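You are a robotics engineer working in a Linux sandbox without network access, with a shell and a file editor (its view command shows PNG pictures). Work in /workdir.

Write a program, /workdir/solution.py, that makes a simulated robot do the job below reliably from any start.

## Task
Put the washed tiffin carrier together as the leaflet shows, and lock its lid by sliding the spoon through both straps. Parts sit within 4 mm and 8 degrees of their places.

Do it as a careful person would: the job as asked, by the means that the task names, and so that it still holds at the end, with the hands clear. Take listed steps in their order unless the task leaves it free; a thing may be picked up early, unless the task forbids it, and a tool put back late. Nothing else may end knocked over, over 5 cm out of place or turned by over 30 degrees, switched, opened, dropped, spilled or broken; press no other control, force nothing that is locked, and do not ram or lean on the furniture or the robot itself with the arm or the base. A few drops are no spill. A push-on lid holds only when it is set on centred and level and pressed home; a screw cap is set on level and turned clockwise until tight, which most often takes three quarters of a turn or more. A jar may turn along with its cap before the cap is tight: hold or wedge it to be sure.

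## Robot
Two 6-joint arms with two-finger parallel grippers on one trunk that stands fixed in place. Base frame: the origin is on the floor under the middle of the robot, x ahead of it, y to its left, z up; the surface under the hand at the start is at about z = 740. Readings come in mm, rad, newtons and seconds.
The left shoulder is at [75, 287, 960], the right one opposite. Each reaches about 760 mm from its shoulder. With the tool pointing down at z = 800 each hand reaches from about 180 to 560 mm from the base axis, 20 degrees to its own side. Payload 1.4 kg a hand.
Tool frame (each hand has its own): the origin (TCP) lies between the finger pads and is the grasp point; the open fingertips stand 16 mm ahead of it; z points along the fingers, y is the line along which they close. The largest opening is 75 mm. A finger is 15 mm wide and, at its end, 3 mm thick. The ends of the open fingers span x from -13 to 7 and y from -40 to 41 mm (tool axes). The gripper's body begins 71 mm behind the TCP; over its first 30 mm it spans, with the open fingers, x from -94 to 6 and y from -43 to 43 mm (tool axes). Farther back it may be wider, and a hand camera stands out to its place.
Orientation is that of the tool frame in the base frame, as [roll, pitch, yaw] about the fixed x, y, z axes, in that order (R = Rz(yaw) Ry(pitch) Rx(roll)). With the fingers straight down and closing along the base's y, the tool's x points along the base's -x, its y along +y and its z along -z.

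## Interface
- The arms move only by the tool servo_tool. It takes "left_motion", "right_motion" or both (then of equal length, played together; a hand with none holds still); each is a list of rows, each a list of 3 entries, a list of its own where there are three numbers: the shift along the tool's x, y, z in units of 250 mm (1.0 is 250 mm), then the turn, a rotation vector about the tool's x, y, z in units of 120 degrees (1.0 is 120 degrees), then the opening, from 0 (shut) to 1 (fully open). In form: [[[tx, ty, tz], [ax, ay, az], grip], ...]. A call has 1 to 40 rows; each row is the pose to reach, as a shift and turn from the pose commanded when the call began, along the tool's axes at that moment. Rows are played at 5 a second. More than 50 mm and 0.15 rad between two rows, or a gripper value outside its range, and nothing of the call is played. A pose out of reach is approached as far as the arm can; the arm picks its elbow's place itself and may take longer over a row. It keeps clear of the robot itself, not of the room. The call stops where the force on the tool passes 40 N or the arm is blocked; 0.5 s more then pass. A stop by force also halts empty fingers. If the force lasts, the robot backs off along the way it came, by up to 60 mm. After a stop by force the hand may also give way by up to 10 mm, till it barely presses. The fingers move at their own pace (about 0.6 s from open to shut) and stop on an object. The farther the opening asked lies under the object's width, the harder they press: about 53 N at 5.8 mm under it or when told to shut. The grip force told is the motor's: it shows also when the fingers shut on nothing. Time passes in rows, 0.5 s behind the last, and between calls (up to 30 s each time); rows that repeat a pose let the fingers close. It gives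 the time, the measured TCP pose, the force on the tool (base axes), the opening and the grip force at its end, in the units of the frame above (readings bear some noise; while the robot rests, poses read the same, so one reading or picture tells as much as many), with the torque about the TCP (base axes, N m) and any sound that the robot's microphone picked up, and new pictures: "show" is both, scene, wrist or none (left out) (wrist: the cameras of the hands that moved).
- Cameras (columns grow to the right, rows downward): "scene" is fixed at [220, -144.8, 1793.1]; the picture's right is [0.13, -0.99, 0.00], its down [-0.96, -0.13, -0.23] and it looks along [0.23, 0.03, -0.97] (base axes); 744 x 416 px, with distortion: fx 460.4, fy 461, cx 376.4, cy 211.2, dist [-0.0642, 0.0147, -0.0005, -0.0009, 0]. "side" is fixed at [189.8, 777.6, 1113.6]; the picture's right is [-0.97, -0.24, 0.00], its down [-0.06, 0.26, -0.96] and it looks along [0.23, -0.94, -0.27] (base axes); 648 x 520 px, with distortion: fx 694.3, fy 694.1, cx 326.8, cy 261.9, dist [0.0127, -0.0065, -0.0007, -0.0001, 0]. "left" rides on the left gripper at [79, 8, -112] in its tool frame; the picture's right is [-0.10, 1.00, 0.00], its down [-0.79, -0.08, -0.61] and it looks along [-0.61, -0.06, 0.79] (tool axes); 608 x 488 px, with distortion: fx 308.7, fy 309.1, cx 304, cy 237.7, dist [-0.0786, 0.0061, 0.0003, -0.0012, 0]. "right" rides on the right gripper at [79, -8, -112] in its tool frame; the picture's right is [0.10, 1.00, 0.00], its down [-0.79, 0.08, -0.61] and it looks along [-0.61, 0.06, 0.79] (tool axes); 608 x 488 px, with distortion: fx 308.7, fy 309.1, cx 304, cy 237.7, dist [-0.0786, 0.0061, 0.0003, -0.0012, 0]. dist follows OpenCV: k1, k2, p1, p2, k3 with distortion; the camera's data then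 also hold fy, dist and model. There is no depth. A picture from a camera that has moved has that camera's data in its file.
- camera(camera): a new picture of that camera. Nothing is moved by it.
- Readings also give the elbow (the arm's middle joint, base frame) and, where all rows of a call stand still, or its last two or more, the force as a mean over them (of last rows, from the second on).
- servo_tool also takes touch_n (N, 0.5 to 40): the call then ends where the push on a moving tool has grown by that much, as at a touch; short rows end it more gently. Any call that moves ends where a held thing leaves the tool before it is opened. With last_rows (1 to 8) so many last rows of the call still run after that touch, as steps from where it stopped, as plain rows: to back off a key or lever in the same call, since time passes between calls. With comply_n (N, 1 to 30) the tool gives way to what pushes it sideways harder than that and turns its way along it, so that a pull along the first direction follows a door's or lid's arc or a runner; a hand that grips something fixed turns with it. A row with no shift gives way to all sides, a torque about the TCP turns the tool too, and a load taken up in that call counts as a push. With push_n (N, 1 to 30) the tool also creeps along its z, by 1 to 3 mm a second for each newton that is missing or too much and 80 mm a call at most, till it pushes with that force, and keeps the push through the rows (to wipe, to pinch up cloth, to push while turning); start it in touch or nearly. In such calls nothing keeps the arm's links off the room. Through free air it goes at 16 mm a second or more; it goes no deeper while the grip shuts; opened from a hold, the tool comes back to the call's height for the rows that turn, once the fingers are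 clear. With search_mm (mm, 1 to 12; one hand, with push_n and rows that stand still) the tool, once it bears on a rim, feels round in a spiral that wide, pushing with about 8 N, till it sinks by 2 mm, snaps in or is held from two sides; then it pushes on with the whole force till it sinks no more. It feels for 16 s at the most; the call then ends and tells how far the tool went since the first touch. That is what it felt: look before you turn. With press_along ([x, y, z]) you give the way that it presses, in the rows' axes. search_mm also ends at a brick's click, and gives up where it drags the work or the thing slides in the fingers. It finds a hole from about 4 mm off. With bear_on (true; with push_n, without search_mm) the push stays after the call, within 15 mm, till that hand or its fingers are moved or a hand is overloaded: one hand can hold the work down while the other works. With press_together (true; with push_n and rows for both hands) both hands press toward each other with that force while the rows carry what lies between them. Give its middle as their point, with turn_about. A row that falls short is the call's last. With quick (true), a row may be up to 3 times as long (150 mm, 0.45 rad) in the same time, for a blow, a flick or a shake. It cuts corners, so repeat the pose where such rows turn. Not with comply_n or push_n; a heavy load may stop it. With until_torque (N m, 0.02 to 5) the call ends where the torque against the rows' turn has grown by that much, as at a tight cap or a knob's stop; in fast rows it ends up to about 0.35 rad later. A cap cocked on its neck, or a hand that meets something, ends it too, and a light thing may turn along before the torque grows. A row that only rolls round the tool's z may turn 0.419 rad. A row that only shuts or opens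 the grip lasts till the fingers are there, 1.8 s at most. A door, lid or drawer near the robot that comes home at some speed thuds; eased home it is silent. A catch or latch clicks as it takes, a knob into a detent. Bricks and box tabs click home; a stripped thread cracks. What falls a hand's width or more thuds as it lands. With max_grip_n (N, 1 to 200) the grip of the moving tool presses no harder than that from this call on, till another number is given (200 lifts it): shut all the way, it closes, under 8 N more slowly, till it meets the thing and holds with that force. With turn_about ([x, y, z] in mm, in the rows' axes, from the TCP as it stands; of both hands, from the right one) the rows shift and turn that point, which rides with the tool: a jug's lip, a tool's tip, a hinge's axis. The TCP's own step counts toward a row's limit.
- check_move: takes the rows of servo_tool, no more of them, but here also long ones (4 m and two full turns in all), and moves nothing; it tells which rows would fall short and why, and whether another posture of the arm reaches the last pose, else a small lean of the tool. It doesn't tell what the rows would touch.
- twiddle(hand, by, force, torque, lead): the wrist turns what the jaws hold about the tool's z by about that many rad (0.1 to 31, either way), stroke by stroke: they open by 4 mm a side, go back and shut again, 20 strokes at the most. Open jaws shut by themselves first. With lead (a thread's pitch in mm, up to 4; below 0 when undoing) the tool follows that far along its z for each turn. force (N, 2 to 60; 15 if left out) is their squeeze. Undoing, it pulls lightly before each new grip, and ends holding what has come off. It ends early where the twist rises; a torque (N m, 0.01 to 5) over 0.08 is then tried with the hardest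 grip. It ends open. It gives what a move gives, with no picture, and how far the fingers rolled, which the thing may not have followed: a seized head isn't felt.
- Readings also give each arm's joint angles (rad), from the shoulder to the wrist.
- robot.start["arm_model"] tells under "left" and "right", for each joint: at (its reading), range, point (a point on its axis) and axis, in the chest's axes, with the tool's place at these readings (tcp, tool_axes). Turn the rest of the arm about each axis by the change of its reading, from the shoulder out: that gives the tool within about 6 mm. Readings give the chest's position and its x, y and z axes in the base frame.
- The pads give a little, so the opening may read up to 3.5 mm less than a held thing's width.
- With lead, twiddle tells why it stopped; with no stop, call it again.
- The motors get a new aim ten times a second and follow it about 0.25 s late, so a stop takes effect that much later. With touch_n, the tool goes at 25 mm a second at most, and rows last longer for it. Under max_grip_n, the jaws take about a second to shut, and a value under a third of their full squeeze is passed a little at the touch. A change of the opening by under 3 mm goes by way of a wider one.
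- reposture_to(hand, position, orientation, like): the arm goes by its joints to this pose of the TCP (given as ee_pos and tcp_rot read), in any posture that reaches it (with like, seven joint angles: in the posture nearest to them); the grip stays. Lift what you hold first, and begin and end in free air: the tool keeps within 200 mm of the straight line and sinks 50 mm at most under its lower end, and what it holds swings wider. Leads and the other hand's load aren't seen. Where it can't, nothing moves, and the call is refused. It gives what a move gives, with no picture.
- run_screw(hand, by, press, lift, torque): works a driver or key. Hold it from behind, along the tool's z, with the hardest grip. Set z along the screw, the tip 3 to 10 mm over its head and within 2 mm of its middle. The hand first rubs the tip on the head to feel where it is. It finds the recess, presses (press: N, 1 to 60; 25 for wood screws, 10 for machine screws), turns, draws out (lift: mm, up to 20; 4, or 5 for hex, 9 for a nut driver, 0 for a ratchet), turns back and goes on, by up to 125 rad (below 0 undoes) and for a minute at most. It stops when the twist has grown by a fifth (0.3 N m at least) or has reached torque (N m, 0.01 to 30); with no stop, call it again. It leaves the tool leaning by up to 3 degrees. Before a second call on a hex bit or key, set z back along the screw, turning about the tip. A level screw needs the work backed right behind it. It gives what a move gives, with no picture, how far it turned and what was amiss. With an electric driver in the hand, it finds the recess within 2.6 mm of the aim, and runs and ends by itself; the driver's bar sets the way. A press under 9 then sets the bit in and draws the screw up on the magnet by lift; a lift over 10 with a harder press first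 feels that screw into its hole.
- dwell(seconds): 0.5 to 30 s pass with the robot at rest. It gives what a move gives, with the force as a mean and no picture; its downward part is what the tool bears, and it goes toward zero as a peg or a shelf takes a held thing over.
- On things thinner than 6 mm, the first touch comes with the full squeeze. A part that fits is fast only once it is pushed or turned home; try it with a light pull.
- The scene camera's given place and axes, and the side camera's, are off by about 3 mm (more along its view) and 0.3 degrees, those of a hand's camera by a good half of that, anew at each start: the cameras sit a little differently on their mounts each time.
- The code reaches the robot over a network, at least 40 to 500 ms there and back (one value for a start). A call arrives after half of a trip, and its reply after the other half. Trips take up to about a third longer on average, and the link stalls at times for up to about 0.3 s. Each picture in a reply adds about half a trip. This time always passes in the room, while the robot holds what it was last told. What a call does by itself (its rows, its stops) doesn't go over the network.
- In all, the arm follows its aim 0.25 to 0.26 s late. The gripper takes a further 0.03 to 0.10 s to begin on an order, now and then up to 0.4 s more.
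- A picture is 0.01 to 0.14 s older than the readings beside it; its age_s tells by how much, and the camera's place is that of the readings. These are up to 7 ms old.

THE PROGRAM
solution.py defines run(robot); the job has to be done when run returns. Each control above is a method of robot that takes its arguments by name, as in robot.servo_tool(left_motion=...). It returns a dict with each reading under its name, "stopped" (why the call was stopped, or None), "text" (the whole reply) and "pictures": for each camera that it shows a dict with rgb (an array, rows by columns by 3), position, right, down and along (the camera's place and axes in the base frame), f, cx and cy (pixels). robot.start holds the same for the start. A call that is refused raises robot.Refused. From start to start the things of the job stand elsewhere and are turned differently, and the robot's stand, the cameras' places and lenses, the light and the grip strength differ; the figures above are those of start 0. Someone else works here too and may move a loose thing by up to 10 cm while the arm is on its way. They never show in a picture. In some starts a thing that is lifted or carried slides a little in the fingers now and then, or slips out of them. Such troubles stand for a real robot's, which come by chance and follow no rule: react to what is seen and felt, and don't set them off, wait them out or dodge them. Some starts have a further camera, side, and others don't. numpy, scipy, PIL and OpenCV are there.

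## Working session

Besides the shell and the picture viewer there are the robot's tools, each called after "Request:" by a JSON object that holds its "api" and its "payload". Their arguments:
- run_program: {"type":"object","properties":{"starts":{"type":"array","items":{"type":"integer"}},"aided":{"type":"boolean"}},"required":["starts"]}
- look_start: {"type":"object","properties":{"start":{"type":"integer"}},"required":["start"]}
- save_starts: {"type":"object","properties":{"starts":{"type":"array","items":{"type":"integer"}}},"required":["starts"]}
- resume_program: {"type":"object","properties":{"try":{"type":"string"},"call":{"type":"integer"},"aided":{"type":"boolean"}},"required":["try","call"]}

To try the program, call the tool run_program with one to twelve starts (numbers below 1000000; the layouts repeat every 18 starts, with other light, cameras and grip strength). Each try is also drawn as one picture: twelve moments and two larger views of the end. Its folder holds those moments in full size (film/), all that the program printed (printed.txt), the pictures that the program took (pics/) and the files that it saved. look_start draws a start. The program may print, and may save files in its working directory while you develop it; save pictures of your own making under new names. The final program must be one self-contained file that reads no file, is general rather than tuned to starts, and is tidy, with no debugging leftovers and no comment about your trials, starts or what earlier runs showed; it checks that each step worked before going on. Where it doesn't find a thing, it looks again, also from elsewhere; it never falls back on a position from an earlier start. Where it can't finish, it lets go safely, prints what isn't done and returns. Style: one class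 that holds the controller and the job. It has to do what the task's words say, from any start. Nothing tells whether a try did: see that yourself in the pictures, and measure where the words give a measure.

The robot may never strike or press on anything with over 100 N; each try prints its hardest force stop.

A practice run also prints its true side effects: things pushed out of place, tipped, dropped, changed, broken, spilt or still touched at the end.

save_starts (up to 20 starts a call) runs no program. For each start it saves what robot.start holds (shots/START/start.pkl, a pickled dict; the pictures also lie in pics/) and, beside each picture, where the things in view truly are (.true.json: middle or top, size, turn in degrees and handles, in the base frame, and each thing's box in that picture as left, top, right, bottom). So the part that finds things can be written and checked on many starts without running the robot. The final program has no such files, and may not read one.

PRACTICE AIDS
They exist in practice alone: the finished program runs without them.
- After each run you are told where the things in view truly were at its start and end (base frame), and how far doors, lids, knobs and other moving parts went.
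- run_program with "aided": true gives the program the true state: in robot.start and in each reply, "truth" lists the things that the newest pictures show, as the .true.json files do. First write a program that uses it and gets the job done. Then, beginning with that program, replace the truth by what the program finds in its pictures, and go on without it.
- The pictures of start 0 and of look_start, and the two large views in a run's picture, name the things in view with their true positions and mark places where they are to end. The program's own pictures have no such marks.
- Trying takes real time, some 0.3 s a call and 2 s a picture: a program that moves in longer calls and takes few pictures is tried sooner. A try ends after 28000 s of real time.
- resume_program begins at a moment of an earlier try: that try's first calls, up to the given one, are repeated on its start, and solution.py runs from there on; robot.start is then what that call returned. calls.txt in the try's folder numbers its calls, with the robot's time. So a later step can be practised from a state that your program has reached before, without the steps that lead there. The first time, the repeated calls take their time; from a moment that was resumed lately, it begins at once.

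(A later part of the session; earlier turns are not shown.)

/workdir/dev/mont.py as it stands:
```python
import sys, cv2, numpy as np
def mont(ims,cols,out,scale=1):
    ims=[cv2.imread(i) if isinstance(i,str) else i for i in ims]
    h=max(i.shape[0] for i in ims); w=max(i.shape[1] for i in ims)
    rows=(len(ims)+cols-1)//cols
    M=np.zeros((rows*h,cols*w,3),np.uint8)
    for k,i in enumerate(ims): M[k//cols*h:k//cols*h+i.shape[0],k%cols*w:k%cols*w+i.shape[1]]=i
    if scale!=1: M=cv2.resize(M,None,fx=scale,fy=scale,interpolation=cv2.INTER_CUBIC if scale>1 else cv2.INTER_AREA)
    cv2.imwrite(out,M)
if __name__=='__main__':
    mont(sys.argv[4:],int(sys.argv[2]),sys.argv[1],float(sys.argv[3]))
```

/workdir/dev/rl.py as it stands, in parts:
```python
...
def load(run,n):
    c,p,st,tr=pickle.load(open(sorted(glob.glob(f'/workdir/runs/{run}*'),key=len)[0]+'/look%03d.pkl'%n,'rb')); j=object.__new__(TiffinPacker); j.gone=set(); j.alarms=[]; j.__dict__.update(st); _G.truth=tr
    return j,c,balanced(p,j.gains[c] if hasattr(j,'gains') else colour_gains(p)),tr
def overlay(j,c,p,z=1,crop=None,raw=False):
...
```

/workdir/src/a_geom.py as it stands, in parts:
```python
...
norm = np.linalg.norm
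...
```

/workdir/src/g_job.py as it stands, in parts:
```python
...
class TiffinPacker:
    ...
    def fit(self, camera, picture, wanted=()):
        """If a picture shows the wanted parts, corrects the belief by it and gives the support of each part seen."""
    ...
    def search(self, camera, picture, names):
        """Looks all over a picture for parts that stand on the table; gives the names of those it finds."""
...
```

Request:
{"api": "run_program", "payload": {"starts": [3,230,225,218,236,15,46,201,223,231], "aided": true}}

```text
start 3: the program ran to its end; ended at 740 s after 389 calls; force stops 0; side effects: none; picture: runs/047_start3/film.png
truly, at the start (base frame, mm): tiffin frame middle [593.0, -86.0, 820.0], turned -100.0 degrees; green tin middle [402.0, -342.0, 763.0], turned -1.0 degrees; yellow tin middle [529.0, 114.0, 763.0], turned 89.0 degrees; red tin middle [372.0, 167.0, 763.0], turned -178.0 degrees; rice rack middle [437.0, -55.0, 755.0], turned -98.0 degrees; divider middle [439.0, -199.0, 755.0], turned -33.0 degrees; sauce cup middle [544.0, -229.0, 754.0], turned -168.0 degrees; tiffin lid middle [571.0, -332.0, 762.0], turned -1.0 degrees; long spoon middle [338.0, -122.0, 757.0], turned -90.0 degrees; spoon rest middle [338.0, -118.0, 748.0], turned -90.0 degrees; thumb nut middle [356.0, 330.0, 748.0], turned -90.0 degrees; new washer middle [441.0, 325.0, 759.0], turned -90.0 degrees; knurled headgear middle [526.0, 315.0, 778.0], turned -90.0 degrees
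truly, at the end (base frame, mm): tiffin frame middle [427.0, -20.0, 820.0], turned -90.0 degrees; green tin middle [427.0, -20.0, 767.0], turned 90.0 degrees; yellow tin middle [425.0, -19.0, 809.0], turned 90.0 degrees; red tin middle [426.0, -18.0, 851.0], turned 91.0 degrees; rice rack middle [426.0, -20.0, 766.0], turned 166.0 degrees; divider middle [427.0, -31.0, 808.0], turned -90.0 degrees; sauce cup middle [426.0, -19.0, 849.0], turned 160.0 degrees; tiffin lid middle [426.0, -20.0, 890.0], turned 90.0 degrees; long spoon middle [426.0, -41.0, 881.0], turned -90.0 degrees; spoon rest middle [338.0, -118.0, 748.0], turned -90.0 degrees; cross handle middle [361.0, 575.0, 746.0], turned -75.0 degrees; thumb nut middle [356.0, 330.0, 748.0], turned -90.0 degrees

start 230: the program ran to its end; ended at 780 s after 400 calls; force stops 0; side effects: none; picture: runs/047_start230/film.png
truly, at the start (base frame, mm): tiffin frame middle [593.0, -138.0, 820.0], turned 73.0 degrees; green tin middle [373.0, -311.0, 763.0], turned 9.0 degrees; yellow tin middle [572.0, 172.0, 763.0], turned -24.0 degrees; red tin middle [382.0, 185.0, 763.0], turned -113.0 degrees; rice rack middle [426.0, 0.0, 755.0], turned -104.0 degrees; divider middle [444.0, -148.0, 755.0], turned 179.0 degrees; sauce cup middle [620.0, 25.0, 754.0], turned -23.0 degrees; tiffin lid middle [564.0, -324.0, 762.0], turned 22.0 degrees; long spoon middle [316.0, -120.0, 757.0], turned -92.0 degrees; spoon rest middle [317.0, -117.0, 748.0], turned -92.0 degrees; thumb nut middle [356.0, 330.0, 748.0], turned -90.0 degrees; new washer middle [441.0, 325.0, 759.0], turned -90.0 degrees; knurled headgear middle [526.0, 315.0, 778.0], turned -90.0 degrees
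truly, at the end (base frame, mm): tiffin frame middle [417.0, -17.0, 820.0], turned 90.0 degrees; green tin middle [417.0, -16.0, 767.0], turned 90.0 degrees; yellow tin middle [417.0, -17.0, 809.0], turned -90.0 degrees; red tin middle [418.0, -17.0, 851.0], turned -90.0 degrees; rice rack middle [416.0, -17.0, 766.0], turned 161.0 degrees; divider middle [407.0, -10.0, 808.0], turned 150.0 degrees; sauce cup middle [416.0, -19.0, 849.0], turned -100.0 degrees; tiffin lid middle [417.0, -17.0, 890.0], turned 90.0 degrees; long spoon middle [417.0, -38.0, 881.0], turned -90.0 degrees; spoon rest middle [317.0, -117.0, 748.0], turned -92.0 degrees; cross handle middle [361.0, 575.0, 746.0], turned -75.0 degrees; thumb nut middle [356.0, 330.0, 748.0], turned -90.0 degrees
Trying again: the left hand did not get there: stopped in row 9 (left hand): the held thing left the tool; the commanded pose is now the measured one.

start 225: the program ran to its end; ended at 912 s after 410 calls; force stops 0; side effects: none; picture: runs/047_start225/film.png
truly, at the start (base frame, mm): tiffin frame middle [625.0, -170.0, 820.0], turned 135.0 degrees; green tin middle [442.0, -325.0, 763.0], turned -56.0 degrees; yellow tin middle [581.0, 205.0, 763.0], turned -85.0 degrees; red tin middle [407.0, 175.0, 763.0], turned -123.0 degrees; rice rack middle [466.0, -29.0, 755.0], turned -89.0 degrees; divider middle [600.0, 50.0, 755.0], turned 75.0 degrees; sauce cup middle [451.0, -172.0, 754.0], turned -122.0 degrees; tiffin lid middle [626.0, -329.0, 762.0], turned 4.0 degrees; long spoon middle [370.0, -87.0, 757.0], turned -96.0 degrees; spoon rest middle [371.0, -84.0, 748.0], turned -96.0 degrees; thumb nut middle [406.0, 330.0, 748.0], turned -90.0 degrees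; new washer middle [491.0, 325.0, 759.0], turned -90.0 degrees
truly, at the end (base frame, mm): tiffin frame middle [466.0, -1.0, 820.0], turned 90.0 degrees; green tin middle [466.0, -2.0, 767.0], turned 90.0 degrees; yellow tin middle [465.0, -2.0, 809.0], turned -90.0 degrees; red tin middle [466.0, -3.0, 851.0], turned 90.0 degrees; rice rack middle [466.0, -1.0, 766.0], turned -174.0 degrees; divider middle [455.0, 4.0, 808.0], turned 150.0 degrees; sauce cup middle [465.0, -1.0, 849.0], turned 175.0 degrees; tiffin lid middle [466.0, -2.0, 890.0], turned 90.0 degrees; long spoon middle [465.0, -23.0, 881.0], turned -90.0 degrees; spoon rest middle [371.0, -84.0, 748.0], turned -96.0 degrees; cross handle middle [411.0, 575.0, 746.0], turned -75.0 degrees; thumb nut middle [406.0, 330.0, 748.0], turned -90.0 degrees
Trying again: the right hand did not get there: stopped in row 10 (right hand): the held thing left the tool; the commanded pose is now the measured one.

start 218: the program ran to its end; ended at 842 s after 405 calls; force stops 0; side effects: none; picture: runs/047_start218/film.png
truly, at the start (base frame, mm): tiffin frame middle [582.0, 67.0, 820.0], turned -72.0 degrees; green tin middle [389.0, -184.0, 763.0], turned -5.0 degrees; yellow tin middle [556.0, 299.0, 763.0], turned -97.0 degrees; red tin middle [374.0, 301.0, 763.0], turned -153.0 degrees; rice rack middle [437.0, 124.0, 755.0], turned -82.0 degrees; divider middle [443.0, -52.0, 755.0], turned -17.0 degrees; sauce cup middle [630.0, -73.0, 754.0], turned 52.0 degrees; tiffin lid middle [580.0, -222.0, 762.0], turned 158.0 degrees; long spoon middle [335.0, 33.0, 757.0], turned -83.0 degrees; spoon rest middle [335.0, 36.0, 748.0], turned -83.0 degrees; thumb nut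 middle [356.0, 480.0, 748.0], turned -90.0 degrees; new washer middle [441.0, 475.0, 759.0], turned -90.0 degrees; knurled headgear middle [526.0, 465.0, 778.0], turned -90.0 degrees
truly, at the end (base frame, mm): tiffin frame middle [474.0, -7.0, 820.0], turned -90.0 degrees; green tin middle [473.0, -7.0, 767.0], turned 90.0 degrees; yellow tin middle [474.0, -8.0, 809.0], turned -90.0 degrees; red tin middle [474.0, -7.0, 851.0], turned 90.0 degrees; rice rack middle [474.0, -7.0, 766.0], turned -48.0 degrees; divider middle [484.0, -2.0, 808.0], turned 30.0 degrees; sauce cup middle [475.0, -6.0, 849.0], turned 37.0 degrees; tiffin lid middle [474.0, -7.0, 890.0], turned 90.0 degrees; long spoon middle [474.0, -28.0, 881.0], turned -90.0 degrees; thumb nut middle [356.0, 480.0, 748.0], turned -90.0 degrees; spoon rest middle [335.0, 36.0, 748.0], turned -83.0 degrees; new washer middle [441.0, 475.0, 759.0], turned -90.0 degrees; cross handle middle [361.0, 725.0, 746.0], turned -75.0 degrees

start 236: the program ran to its end; ended at 884 s after 400 calls; force stops 0; side effects: none; picture: runs/047_start236/film.png
truly, at the start (base frame, mm): tiffin frame middle [582.0, 67.0, 820.0], turned -72.0 degrees; green tin middle [389.0, -184.0, 763.0], turned -5.0 degrees; yellow tin middle [556.0, 299.0, 763.0], turned -97.0 degrees; red tin middle [374.0, 301.0, 763.0], turned -153.0 degrees; rice rack middle [437.0, 124.0, 755.0], turned -82.0 degrees; divider middle [443.0, -52.0, 755.0], turned -17.0 degrees; sauce cup middle [630.0, -73.0, 754.0], turned 52.0 degrees; tiffin lid middle [580.0, -222.0, 762.0], turned 158.0 degrees; long spoon middle [335.0, 33.0, 757.0], turned -83.0 degrees; spoon rest middle [335.0, 36.0, 748.0], turned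 -83.0 degrees; thumb nut middle [356.0, 480.0, 748.0], turned -90.0 degrees; new washer middle [441.0, 475.0, 759.0], turned -90.0 degrees
truly, at the end (base frame, mm): tiffin frame middle [477.0, -27.0, 820.0], turned -89.0 degrees; green tin middle [478.0, -28.0, 767.0], turned 91.0 degrees; yellow tin middle [478.0, -28.0, 809.0], turned -89.0 degrees; red tin middle [478.0, -26.0, 851.0], turned 91.0 degrees; rice rack middle [477.0, -28.0, 766.0], turned -141.0 degrees; divider middle [489.0, -21.0, 808.0], turned 31.0 degrees; sauce cup middle [479.0, -27.0, 849.0], turned 11.0 degrees; tiffin lid middle [478.0, -28.0, 890.0], turned 90.0 degrees; long spoon middle [478.0, -48.0, 881.0], turned -89.0 degrees; thumb nut middle [356.0, 480.0, 748.0], turned -90.0 degrees; spoon rest middle [335.0, 36.0, 748.0], turned -83.0 degrees; new washer middle [441.0, 475.0, 759.0], turned -90.0 degrees; cross handle middle [361.0, 725.0, 746.0], turned -75.0 degrees

start 15: the program ran to its end; ended at 795 s after 390 calls; force stops 0; side effects: none; picture: runs/047_start15/film.png
truly, at the start (base frame, mm): tiffin frame middle [538.0, -106.0, 820.0], turned -97.0 degrees; green tin middle [340.0, -338.0, 763.0], turned -7.0 degrees; yellow tin middle [520.0, 81.0, 763.0], turned 2.0 degrees; red tin middle [342.0, 183.0, 763.0], turned -58.0 degrees; rice rack middle [368.0, -57.0, 755.0], turned -90.0 degrees; divider middle [413.0, -190.0, 755.0], turned -21.0 degrees; sauce cup middle [520.0, -223.0, 754.0], turned -96.0 degrees; tiffin lid middle [514.0, -326.0, 762.0], turned 2.0 degrees; long spoon middle [284.0, -101.0, 757.0], turned -90.0 degrees; spoon rest middle [284.0, -98.0, 748.0], turned -90.0 degrees; thumb nut middle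 [306.0, 330.0, 748.0], turned -90.0 degrees; new washer middle [391.0, 325.0, 759.0], turned -90.0 degrees; knurled headgear middle [476.0, 315.0, 778.0], turned -90.0 degrees; tiffin leaflet middle [710.0, -85.0, 873.0], turned -90.0 degrees
truly, at the end (base frame, mm): tiffin frame middle [428.0, -21.0, 820.0], turned -90.0 degrees; green tin middle [427.0, -21.0, 767.0], turned 90.0 degrees; yellow tin middle [429.0, -22.0, 809.0], turned -90.0 degrees; red tin middle [429.0, -20.0, 851.0], turned -90.0 degrees; rice rack middle [427.0, -21.0, 766.0], turned -180.0 degrees; divider middle [440.0, -15.0, 808.0], turned 30.0 degrees; sauce cup middle [429.0, -22.0, 849.0], turned -94.0 degrees; tiffin lid middle [429.0, -22.0, 890.0], turned -90.0 degrees; long spoon middle [428.0, -43.0, 881.0], turned -90.0 degrees; spoon rest middle [284.0, -98.0, 748.0], turned -90.0 degrees; cross handle middle [311.0, 575.0, 746.0], turned -75.0 degrees; thumb nut middle [306.0, 330.0, 748.0], turned -90.0 degrees; new washer middle [391.0, 325.0, 759.0], turned -90.0 degrees; scrap tray middle [441.0, 615.0, 753.0], turned -88.0 degrees

start 46: the program ran to its end; ended at 725 s after 379 calls; force stops 0; side effects: none; picture: runs/047_start46/film.png
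truly, at the start (base frame, mm): tiffin frame middle [526.0, 59.0, 820.0], turned 168.0 degrees; green tin middle [298.0, -299.0, 763.0], turned -18.0 degrees; yellow tin middle [481.0, 264.0, 763.0], turned -179.0 degrees; red tin middle [296.0, 205.0, 763.0], turned -131.0 degrees; rice rack middle [373.0, 16.0, 755.0], turned -85.0 degrees; divider middle [374.0, -153.0, 755.0], turned -10.0 degrees; sauce cup middle [525.0, -128.0, 754.0], turned -118.0 degrees; tiffin lid middle [512.0, -319.0, 762.0], turned 163.0 degrees; long spoon middle [270.0, -48.0, 757.0], turned -91.0 degrees; spoon rest middle [271.0, -45.0, 748.0], turned -91.0 degrees; thumb nut middle [306.0, 380.0, 748.0], turned -90.0 degrees; new washer middle [391.0, 375.0, 759.0], turned -90.0 degrees; knurled headgear middle [476.0, 365.0, 778.0], turned -90.0 degrees; tiffin leaflet middle [735.0, -50.0, 873.0], turned -90.0 degrees; bell cover middle [546.0, 450.0, 760.0], turned -90.0 degrees
truly, at the end (base frame, mm): tiffin frame middle [422.0, -23.0, 820.0], turned -90.0 degrees; green tin middle [421.0, -24.0, 767.0], turned 90.0 degrees; yellow tin middle [422.0, -23.0, 809.0], turned 91.0 degrees; red tin middle [422.0, -23.0, 851.0], turned 90.0 degrees; rice rack middle [422.0, -24.0, 766.0], turned -150.0 degrees; divider middle [423.0, -35.0, 808.0], turned -90.0 degrees; sauce cup middle [421.0, -23.0, 849.0], turned -164.0 degrees; tiffin lid middle [423.0, -23.0, 890.0], turned 90.0 degrees; long spoon middle [423.0, -44.0, 881.0], turned -90.0 degrees; spoon rest middle [271.0, -45.0, 748.0], turned -91.0 degrees; thumb nut middle [306.0, 380.0, 748.0], turned -90.0 degrees; cross handle middle [311.0, 625.0, 746.0], turned -75.0 degrees; new washer middle [391.0, 375.0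, 759.0], turned -90.0 degrees

start 201: the program ran to its end; ended at 965 s after 483 calls; force stops 0; side effects: none; picture: runs/047_start201/film.png
truly, at the start (base frame, mm): tiffin frame middle [593.0, -86.0, 820.0], turned -100.0 degrees; green tin middle [402.0, -342.0, 763.0], turned -1.0 degrees; yellow tin middle [529.0, 114.0, 763.0], turned 89.0 degrees; red tin middle [372.0, 167.0, 763.0], turned -178.0 degrees; rice rack middle [437.0, -55.0, 755.0], turned -98.0 degrees; divider middle [439.0, -199.0, 755.0], turned -33.0 degrees; sauce cup middle [544.0, -229.0, 754.0], turned -168.0 degrees; tiffin lid middle [571.0, -332.0, 762.0], turned -1.0 degrees; long spoon middle [338.0, -122.0, 757.0], turned -90.0 degrees; spoon rest middle [338.0, -118.0, 748.0], turned -90.0 degrees; thumb nut middle [356.0, 330.0, 748.0], turned -90.0 degrees; new washer middle [441.0, 325.0, 759.0], turned -90.0 degrees; knurled headgear middle [526.0, 315.0, 778.0], turned -90.0 degrees
truly, at the end (base frame, mm): tiffin frame middle [418.0, 3.0, 820.0], turned -90.0 degrees; green tin middle [419.0, 3.0, 767.0], turned 90.0 degrees; yellow tin middle [419.0, 3.0, 809.0], turned 90.0 degrees; red tin middle [420.0, 2.0, 851.0], turned 90.0 degrees; rice rack middle [419.0, 3.0, 766.0], turned -173.0 degrees; divider middle [421.0, -9.0, 808.0], turned -89.0 degrees; sauce cup middle [420.0, 3.0, 849.0], turned 116.0 degrees; tiffin lid middle [418.0, 2.0, 890.0], turned 90.0 degrees; long spoon middle [403.0, -102.0, 744.0], turned -60.0 degrees; spoon rest middle [338.0, -119.0, 748.0], turned -90.0 degrees; cross handle middle [361.0, 575.0, 746.0], turned -75.0 degrees; thumb nut middle [356.0, 330.0, 748.0], turned -90.0 degrees
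Trying again: the rack has gone.
Trying again: the right hand did not get there: stopped in row 9 (right hand): the held thing left the tool; the commanded pose is now the measured one.
Trying again: the right hand did not get there: stopped in row 7 (right hand): the held thing left the tool; the commanded pose is now the measured one.
Trying again: the fingers have missed the spoon.
Trying again: the fingers have missed the spoon.
Trying again: the fingers have missed the spoon.
Trying again: the fingers have missed the spoon.
Trying again: the fingers have missed the spoon.
Trying again: the fingers have missed the spoon.
Stopped: the spoon could not be put in its place. Not done: spoon.

start 223: the program ran to its end; ended at 675 s after 359 calls; force stops 0; side effects: none; picture: runs/047_start223/film.png
truly, at the start (base frame, mm): tiffin frame middle [542.0, -80.0, 820.0], turned -91.0 degrees; green tin middle [338.0, -406.0, 763.0], turned 143.0 degrees; yellow tin middle [500.0, 149.0, 763.0], turned -96.0 degrees; red tin middle [335.0, 141.0, 763.0], turned 122.0 degrees; rice rack middle [420.0, -128.0, 755.0], turned -90.0 degrees; divider middle [359.0, -249.0, 755.0], turned -91.0 degrees; sauce cup middle [509.0, -244.0, 754.0], turned -124.0 degrees; tiffin lid middle [539.0, -381.0, 762.0], turned -6.0 degrees; long spoon middle [269.0, -119.0, 757.0], turned -95.0 degrees; spoon rest middle [269.0, -116.0, 748.0], turned -95.0 degrees; thumb nut middle [306.0, 280.0, 748.0], turned -90.0 degrees; new washer middle [391.0, 275.0, 759.0], turned -90.0 degrees; knurled headgear middle [476.0, 265.0, 778.0], turned -90.0 degrees; tiffin leaflet middle [735.0, -150.0, 873.0], turned -90.0 degrees
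truly, at the end (base frame, mm): tiffin frame middle [425.0, 1.0, 820.0], turned -90.0 degrees; green tin middle [425.0, 0.0, 767.0], turned -90.0 degrees; yellow tin middle [424.0, 1.0, 809.0], turned -89.0 degrees; red tin middle [426.0, 1.0, 851.0], turned 91.0 degrees; rice rack middle [426.0, 0.0, 766.0], turned -90.0 degrees; divider middle [426.0, -9.0, 808.0], turned -89.0 degrees; sauce cup middle [425.0, 1.0, 849.0], turned -169.0 degrees; tiffin lid middle [426.0, 1.0, 890.0], turned 91.0 degrees; long spoon middle [425.0, -20.0, 881.0], turned -89.0 degrees; spoon rest middle [269.0, -116.0, 748.0], turned -95.0 degrees; cross handle middle [311.0, 525.0, 746.0], turned -75.0 degrees; thumb nut middle [306.0, 280.0, 748.0], turned -90.0 degrees; scrap tray middle [441.0, 565.0, 753.0], turned -88.0 degrees

start 231: the program ran to its end; ended at 754 s after 392 calls; force stops 0; side effects: none; picture: runs/047_start231/film.png
truly, at the start (base frame, mm): tiffin frame middle [538.0, -106.0, 820.0], turned -97.0 degrees; green tin middle [340.0, -338.0, 763.0], turned -7.0 degrees; yellow tin middle [520.0, 81.0, 763.0], turned 2.0 degrees; red tin middle [342.0, 183.0, 763.0], turned -58.0 degrees; rice rack middle [368.0, -57.0, 755.0], turned -90.0 degrees; divider middle [413.0, -190.0, 755.0], turned -21.0 degrees; sauce cup middle [520.0, -223.0, 754.0], turned -96.0 degrees; tiffin lid middle [514.0, -326.0, 762.0], turned 2.0 degrees; long spoon middle [284.0, -101.0, 757.0], turned -90.0 degrees; spoon rest middle [284.0, -98.0, 748.0], turned -90.0 degrees; thumb nut middle [306.0, 330.0, 748.0], turned -90.0 degrees; new washer middle [391.0, 325.0, 759.0], turned -90.0 degrees; knurled headgear middle [476.0, 315.0,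 778.0], turned -90.0 degrees
truly, at the end (base frame, mm): tiffin frame middle [426.0, -20.0, 820.0], turned -89.0 degrees; green tin middle [426.0, -21.0, 767.0], turned 91.0 degrees; yellow tin middle [426.0, -20.0, 809.0], turned -89.0 degrees; red tin middle [425.0, -20.0, 851.0], turned -89.0 degrees; rice rack middle [425.0, -21.0, 766.0], turned -155.0 degrees; divider middle [436.0, -14.0, 808.0], turned 31.0 degrees; sauce cup middle [425.0, -20.0, 849.0], turned 175.0 degrees; tiffin lid middle [426.0, -21.0, 890.0], turned -89.0 degrees; long spoon middle [425.0, -41.0, 881.0], turned -89.0 degrees; spoon rest middle [284.0, -98.0, 748.0], turned -90.0 degrees; cross handle middle [311.0, 575.0, 746.0], turned -75.0 degrees; thumb nut middle [306.0, 330.0, 748.0], turned -90.0 degrees; new washer middle [391.0, 325.0, 759.0], turned -90.0 degrees; scrap tray middle [441.0, 615.0, 753.0], turned -88.0 degrees
```

```bash
cd /workdir && awk '/> install spoon/{s=1} s' runs/047_start201/log.txt | grep -v "scene FAIL" | head -64 | cut -c1-150; grep -n "held thing" runs/047_start201/log.txt | cut -c1-80; grep -n "^FINGERTIPS" -A1 src/*.py
```

```text
> install spoon c328 t651
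 > pick spoon  c328 t651
  plan spoon 0.0 right [106 -0 7] tilt 30 [417 1 880] 0.0s
  fit#77 right OK spo:74/85/84
  fit#78 scene OK fra:164/78/83 spo:37/87/87
  fit#79 right OK spo:75/85/84
  settle [3.1 1.7 2.0][-0.6 0.1 0.3]
  settle [1.1 3.8 1.8][-0.6 0.1 0.2] x2 [1.4 0.8 1.1][-0.1 0.2 -0.1]
  grip right 0 -> 31.4 57.2
  fit#80 right OK spo:50/76/71
     spoon hold [107.9 -0.7 6.1] lean 2.2 rel [101.5 -81.1 -86.4][2.1 0.0 -0.9] frame [418.0 1.5 740.0] TRUE [103.0 -79.6 -85.5] yaw -1 tilt 0
 plan spoon 0.0 right [108 -1 6] tilt 30 [418 1 880] 0.0s
 > slide right spoon c343 t676
  STOP at [341.6 -99.3 933.8][3.4 -2.8 -90.5]
  !! the right hand did not get there: stopped in row 9 (right hand): the held thing left the tool; the commanded pose is now the measured one
> recover c344 t679
 grip right 0 -> 0.0 43.3
 grip right 52 -> 52.0 0.0
 grip right 52 -> 52.0 0.0
 fit#81 scene OK fra:163/79/83 spo?74/36/32
 > find spoon c351 t692
  > search scene  spoon c353 t694
   fit#82 scene OK fra:163/79/83 spo?74/36/33
   fit#82 scene OK spo:58/88/87
> install spoon c353 t694
 > pick spoon  c353 t694
  plan spoon 0.6 right [106 -0 7] tilt 30 [418 1 880] 0.0s
  fit#83 right OK spo:75/88/87
  plan spoon 6.9 right [109 -0 15] tilt 21 [418 1 880] 0.1s
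  fit#84 right OK spo:74/85/84
  fit#85 scene OK fra:162/79/83 spo:34/88/88
  fit#86 right OK spo:72/87/87
  settle [0.5 0.3 -0.1][0.1 -0.2 0.0]
  settle [0.2 0.2 0.6][-0.1 -0.0 -0.0]
  grip right 0 -> 30.7 56.5
  fit#87 right OK spo:48/80/77
     spoon hold [110.6 -0.2 14.5] lean 1.4 rel [108.7 -49.0 -103.0][0.9 -1.1 2.0] frame [418.2 1.5 740.0] TRUE [111.0 -46.7 -102.5] yaw 2 tilt 1
 plan spoon 0.0 right [111 -0 15] tilt 21 [418 1 880] 0.0s
 > slide right spoon c369 t719
  STOP at [373.2 -106.7 884.8][1.6 -2.8 -87.6]
  !! the right hand did not get there: stopped in row 7 (right hand): the held thing left the tool; the commanded pose is now the measured one
> recover c370 t722
 grip right 0 -> 0.0 44.1
 grip right 48 -> 48.3 0.1
 grip right 48 -> 48.3 0.0
 fit#88 scene OK fra:147/76/82 spo?59/19/13
 > find spoon c377 t735
  > search scene  spoon c379 t736
   fit#89 scene OK fra:148/77/82 spo?59/20/13
   fit#89 scene OK spo:59/78/72
> install spoon c379 t736
 > pick spoon  c379 t736
  plan spoon 6.3 right [109 -0 15] tilt 21 [418 1 880] 0.0s
  fit#90 right OK spo:59/63/49
  fit#91 scene OK fra:171/76/83 spo:34/88/87
  fit#92 right OK spo:65/66/53
  settle [0.6 -1.4 -3.1][0.4 0.2 -0.0]
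  settle [-0.1 0.1 -0.8][0.0 -0.0 0.0]
  grip right 0 -> 0.0 43.4
  !! the fingers have missed the spoon
> recover c389 t755
 grip right 0 -> 0.0 43.7
 grip right 48 -> 48.2 0.0
 fit#93 scene OK fra:167/75/82 spo:59/71/62
275:  !! the right hand did not get there: stopped in row 9 (right hand): the he
301:  !! the right hand did not get there: stopped in row 7 (right hand): the he
src/f_plan.py:25:FINGERTIPS = np.array(list(itertools.product((-2, 6), (-20, 20), [16])))
src/f_plan.py-26-TRUNK = np.array([(x, y, z) for x, z in ((60, 860), (105, 860), (150, 860), (150, 833)) for y in range(-460, 461, 12)]
```

```bash
cd /workdir && cat > /tmp/t1.py <<'E'
exec(open('/workdir/dev/rl.py').read().split("if __name__")[0])
ims=[]
for n in (86,92):
    j,c,p,tr=load('047_start201',n); j.fit(c,p); print(tr.get('spoon'))
    ims.append(overlay(j,c,p,2.2,(170,60,450,360),False))
mont(ims,2,'/workdir/v/a.png')
E
python3 /tmp/t1.py; for f in $(grep -l "held thing" runs/02[5-9]*/log.txt runs/03[0-69]*/log.txt runs/04*/log.txt); do echo -n "$(dirname $f|cut -c6-): "; awk '/> (pick|lower|set_down|slide)/{c=$2" "$3" "$4} /STOP at/{z=$5; sub(/\].*/,"",z)} /held thing/{printf "[%s z%s] ", c, z}' $f; echo; done; ls -d runs/02[5-9]*/log.txt runs/03[0-69]*/log.txt runs/04[3-9]*/log.txt | wc -l
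```

```text
{'name': 'long spoon', 'centre': [372.0, -129.0, 743.0], 'size': [206.0, 33.0, 8.0], 'yaw': -88.0, 'tilt': 1, 'foot_top_z': [737.0, 748.0]}
{'name': 'long spoon', 'centre': [400.0, -110.0, 744.0], 'size': [206.0, 33.0, 8.0], 'yaw': -61.0, 'tilt': 180, 'foot_top_z': [740.0, 747.0]}
027_start15: [pick rack c11 z770.1] 
027_start2: [pick lid c304 z776.4] 
032_start22: [pick cup c244 z774.7] 
033_start37: [set_down frame c52 z925.3] 
034_start42: [pick yellow c150 z775.5] 
036_start61: [lower right divider z898.3] 
047_start201: [slide right spoon z933.8] [slide right spoon z884.8] 
047_start225: [pick lid c286 z780.1] 
047_start230: [pick yellow c143 z777.1] 
94
```

View /workdir/v/a.png

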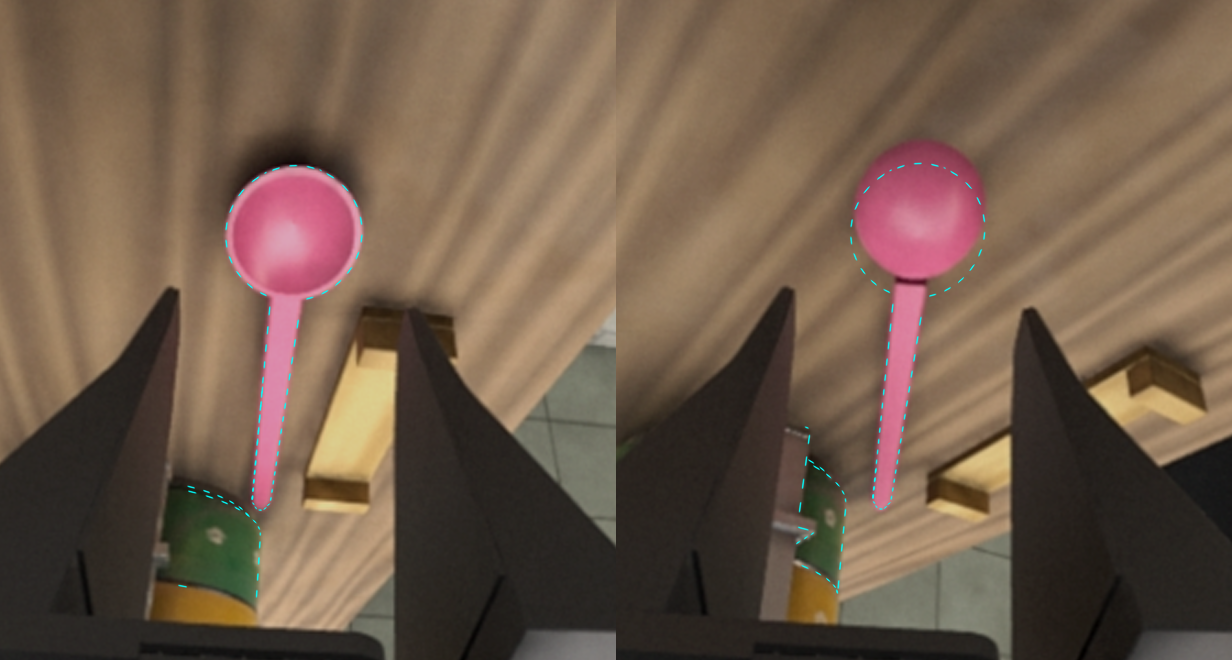

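```bash
cd /workdir && cat > dev/slides.py <<'E'
import glob,re,numpy as np
for f in sorted(glob.glob('/workdir/runs/03[2-469]*/log.txt')+glob.glob('/workdir/runs/04[3-9]*/log.txt')+glob.glob('/workdir/runs/0[5-9]*/log.txt')):
    last=None; o=[]
    for l in open(f):
        if re.search(r'grip \w+ [1-9]',l): last=None
        if 'held thing' in l: o.append('OUT')
        m=re.match(r'\s+(\w+) hold \[(.*?)\] lean ([\d.]+)',l)
        if m:
            h=np.array(m[2].split(),float)
            if last is not None and np.linalg.norm(h-last)>3.5: o.append('%s %.0f(z%+.0f)'%(m[1][:3],np.linalg.norm(h-last),h[2]-last[2]))
            last=h
    if o: print(f.split('/')[-2].replace('_start',':'),*o,end=' | ')
E
python3 dev/slides.py; echo; grep "plan spoon" runs/047_start201/log.txt | tail -7 | cut -c1-60
```

```text
032:18 div 38(z-0) red 108(z-0) lid 15(z+0) | 032:22 yel 106(z+0) div 39(z-0) red 105(z+0) OUT cup 7(z+0) lid 11(z+6) | 032:24 gre 105(z+2) yel 106(z+0) div 39(z-0) red 107(z-0) cup 12(z-0) lid 11(z+0) | 032:26 gre 104(z-0) yel 107(z+0) yel 5(z+5) div 40(z-0) cup 11(z+0) | 032:27 div 42(z-0) lid 10(z-0) | 032:29 fra 4(z+4) gre 111(z+0) yel 105(z+0) div 41(z-0) red 105(z+0) cup 4(z+0) lid 7(z+0) | 032:30 yel 104(z-0) div 39(z-0) red 104(z+0) cup 7(z-0) lid 13(z+0) | 032:41 yel 104(z+0) cup 7(z-0) | 033:21 gre 109(z+2) yel 103(z+0) div 40(z-0) lid 13(z+6) | 033:25 rac 6(z-0) yel 108(z+0) div 41(z-0) red 108(z+0) cup 13(z-0) | 033:28 rac 7(z+0) div 41(z-0) cup 10(z+0) | 033:31 gre 107(z+3) rac 7(z+0) yel 107(z+0) div 37(z+0) cup 11(z-0) lid 11(z-0) | 033:32 rac 7(z+0) yel 105(z+0) div 39(z+0) red 105(z-0) | 033:33 div 38(z+0) red 106(z+0) | 033:34 div 38(z+0) cup 6(z+0) lid 4(z+4) | 033:35 rac 6(z+0) yel 106(z+0) div 37(z-0) red 106(z-0) | 033:37 fra 13(z-1) OUT |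 033:38 rac 6(z+0) yel 100(z+0) div 44(z+0) | 034:23 rac 4(z+0) yel 106(z+0) | 034:37 yel 109(z+0) div 40(z+0) red 110(z+3) cup 11(z+0) | 034:39 gre 108(z-0) yel 108(z+0) div 41(z-0) cup 7(z+0) lid 11(z-0) | 034:40 yel 108(z+0) div 40(z-0) red 106(z+0) | 034:42 gre 107(z+0) OUT div 40(z-0) lid 10(z+2) | 034:43 rac 9(z+0) red 112(z+0) lid 9(z+3) | 034:44 gre 107(z+1) yel 110(z+0) red 110(z-0) cup 6(z-0) | 034:55 yel 108(z-0) div 38(z-0) cup 18(z-0) | 036:104 gre 107(z+0) rac 5(z+0) yel 108(z+0) red 108(z-0) cup 5(z+0) lid 9(z-0) | 036:60 gre 110(z+0) yel 103(z+0) div 39(z-0) red 103(z+0) lid 13(z+0) | 036:61 rac 9(z+0) yel 113(z+0) OUT div 39(z-0) cup 15(z+0) lid 8(z+8) | 036:62 gre 104(z+5) yel 105(z+0) div 38(z-0) red 105(z+0) cup 14(z-0) lid 4(z+4) | 036:63 yel 107(z+0) div 46(z-0) lid 9(z-0) | 036:64 rac 5(z+0) div 36(z+0) cup 4(z+0) lid 11(z+0) | 036:65 gre 108(z+1) yel 110(z+0) div 37(z+0) red 108(z+0) cup 6(z+0) | 036:66 yel 107(z+0) div 41(z-0) red 107(z+2) lid 11(z+4) lid 4(z+4) | 036:67 rac 5(z+0) yel 103(z+3) div 45(z-0) cup 4(z-0) lid 8(z-0) | 036:68 gre 110(z+0) rac 9(z+0) yel 105(z+0) div 41(z-0) red 106(z-0) cup 4(z+0) lid 8(z-0) | 036:69 div 42(z-0) red 112(z+0) | 036:70 gre 109(z-0) yel 105(z+0) div 37(z+0) | 039:81 fra 8(z+8) gre 4(z+3) yel 109(z+3) cup 6(z-2) lid 8(z+5) | 039:82 div 39(z+0) cup 7(z+0) lid 8(z+0) | 039:84 rac 15(z+0) yel 108(z+0) div 38(z+0) red 5(z+5) lid 12(z+0) spo 6(z-2) | 039:85 gre 4(z+4) rac 4(z+0) yel 105(z+2) div 44(z+0) lid 8(z-0) | 039:86 gre 105(z+1) yel 106(z+0) div 42(z-0) red 107(z-0) lid 9(z-0) | 039:87 yel 104(z+2) yel 4(z+4) div 39(z+0) red 104(z+0) | 039:88 gre 109(z+0) yel 107(z+0) cup 9(z+0) | 039:89 yel 104(z+0) red 104(z-0) | 039:90 gre 107(z+0) rac 12(z-0) yel 103(z+0) div 41(z-0) red 103(z-0) | 039:91 gre 109(z-0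) yel 108(z-0) div 43(z-0) cup 36(z+0) | 039:92 gre 107(z-0) rac 6(z-0) div 43(z-0) lid 9(z+0) | 043:59 yel 103(z+0) | 043:83 gre 111(z+0) yel 108(z+0) div 42(z-0) red 111(z+0) cup 8(z+0) | 043:95 yel 106(z+0) | 043:97 rac 10(z+0) yel 107(z+0) div 41(z-0) red 107(z+0) cup 13(z-0) lid 12(z+0) | 043:98 gre 107(z-0) yel 106(z+0) div 41(z+0) red 106(z+0) cup 12(z-0) | 044:110 rac 5(z+0) yel 105(z+0) div 48(z-0) lid 7(z+0) | 044:111 gre 109(z-0) yel 102(z+1) div 39(z-0) lid 10(z-0) | 044:112 fra 28(z+28) gre 108(z+1) yel 108(z+1) div 39(z-0) red 108(z+0) lid 12(z-0) spo 6(z+5) spo 10(z+8) spo 17(z-13) | 044:113 yel 106(z+0) div 7(z+3) | 044:114 gre 109(z+0) yel 103(z+0) div 40(z-0) red 103(z+0) lid 9(z-0) | 044:130 fra 4(z+4) gre 5(z+5) yel 111(z+3) div 41(z-0) red 107(z+0) lid 9(z-0) | 044:131 yel 108(z+0) | 044:149 yel 108(z-0) cup 5(z+0) | 044:167 gre 7(z+7) yel 107(z+0) | 044:95 yel 107(z+0) | 047:15 div 38(z+0) red 112(z+0) cup 9(z-0) | 047:201 gre 110(z-0) yel 106(z+0) div 36(z-0) red 4(z+4) lid 13(z+6) OUT OUT | 047:218 rac 8(z-0) yel 107(z+0) div 46(z-0) lid 9(z-0) | 047:223 rac 8(z+0) yel 113(z+0) div 39(z-0) red 113(z-0) cup 6(z-0) | 047:225 yel 111(z+1) div 43(z-0) OUT lid 9(z+3) | 047:230 gre 111(z-0) OUT yel 108(z+1) div 39(z+0) red 108(z-0) lid 5(z-0) | 047:231 div 38(z+0) red 107(z+0) | 047:236 yel 103(z+3) div 45(z-0) lid 9(z+0) spo 8(z+6) spo 9(z+7) spo 16(z-13) | 047:3 gre 109(z+0) yel 109(z+0) div 40(z-0) cup 5(z-0) lid 11(z-0) | 047:46 fra 5(z+4) div 44(z-0) cup 5(z+0) lid 10(z+0) | 
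  plan spoon 9.5 right [109 -0 15] tilt 21 [418 1 880] 0.2s
  plan spoon 10.6 right [110 -0 15] tilt 12 [418 1 880] 0.1s
  plan spoon 10.6 right [110 -0 15] tilt 12 [418 1 880] 0.2s
  plan spoon 12.2 right [110 -0 15] tilt 12 [418 1 880] 0.2s
  plan spoon 12.2 right [110 -0 15] tilt 12 [418 1 880] 0.3s
  plan spoon 13.1 right [109 -0 15] tilt 21 [418 1 880] 0.3s
  plan spoon 13.1 right [109 -0 15] tilt 21 [418 1 880] 0.2s
```

```bash
cd /workdir && ls src dev && wc -l src/*.py && ls runs | tail -15
```

```text
dev:
D.json
an1.py
ba.py
base0.py
base1.py
base2.py
build.py
cams.pkl
chk.py
colours.py
debug.py
drop.py
ed.py
ends.py
ev.sh
fd.py
final_v1.py
ft.py
ft2.py
ft3.py
lead.py
lib.py
mont.py
odd.py
off.py
ov.py
rl.py
sends.py
shapes.py
slides.py
sweep.py
t1.py
t2.py
t3.py
t4.py
t5.py
t6.py
t7.py
t8.py
t9.py
tb.py
truefits.pkl

src:
a_geom.py
b_mesh.py
c1_shapes.py
c2_hand.py
c3_paint.py
d1_vision.py
d2_finder.py
e_arm.py
e_bent.py
f_plan.py
g_job.py
   79 src/a_geom.py
   53 src/b_mesh.py
   44 src/c1_shapes.py
   18 src/c2_hand.py
   18 src/c3_paint.py
  166 src/d1_vision.py
  107 src/d2_finder.py
   81 src/e_arm.py
   76 src/e_bent.py
  144 src/f_plan.py
  956 src/g_job.py
 1742 total
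044_start130
044_start131
044_start149
044_start167
044_start95
047_start15
047_start201
047_start218
047_start223
047_start225
047_start230
047_start231
047_start236
047_start3
047_start46
```

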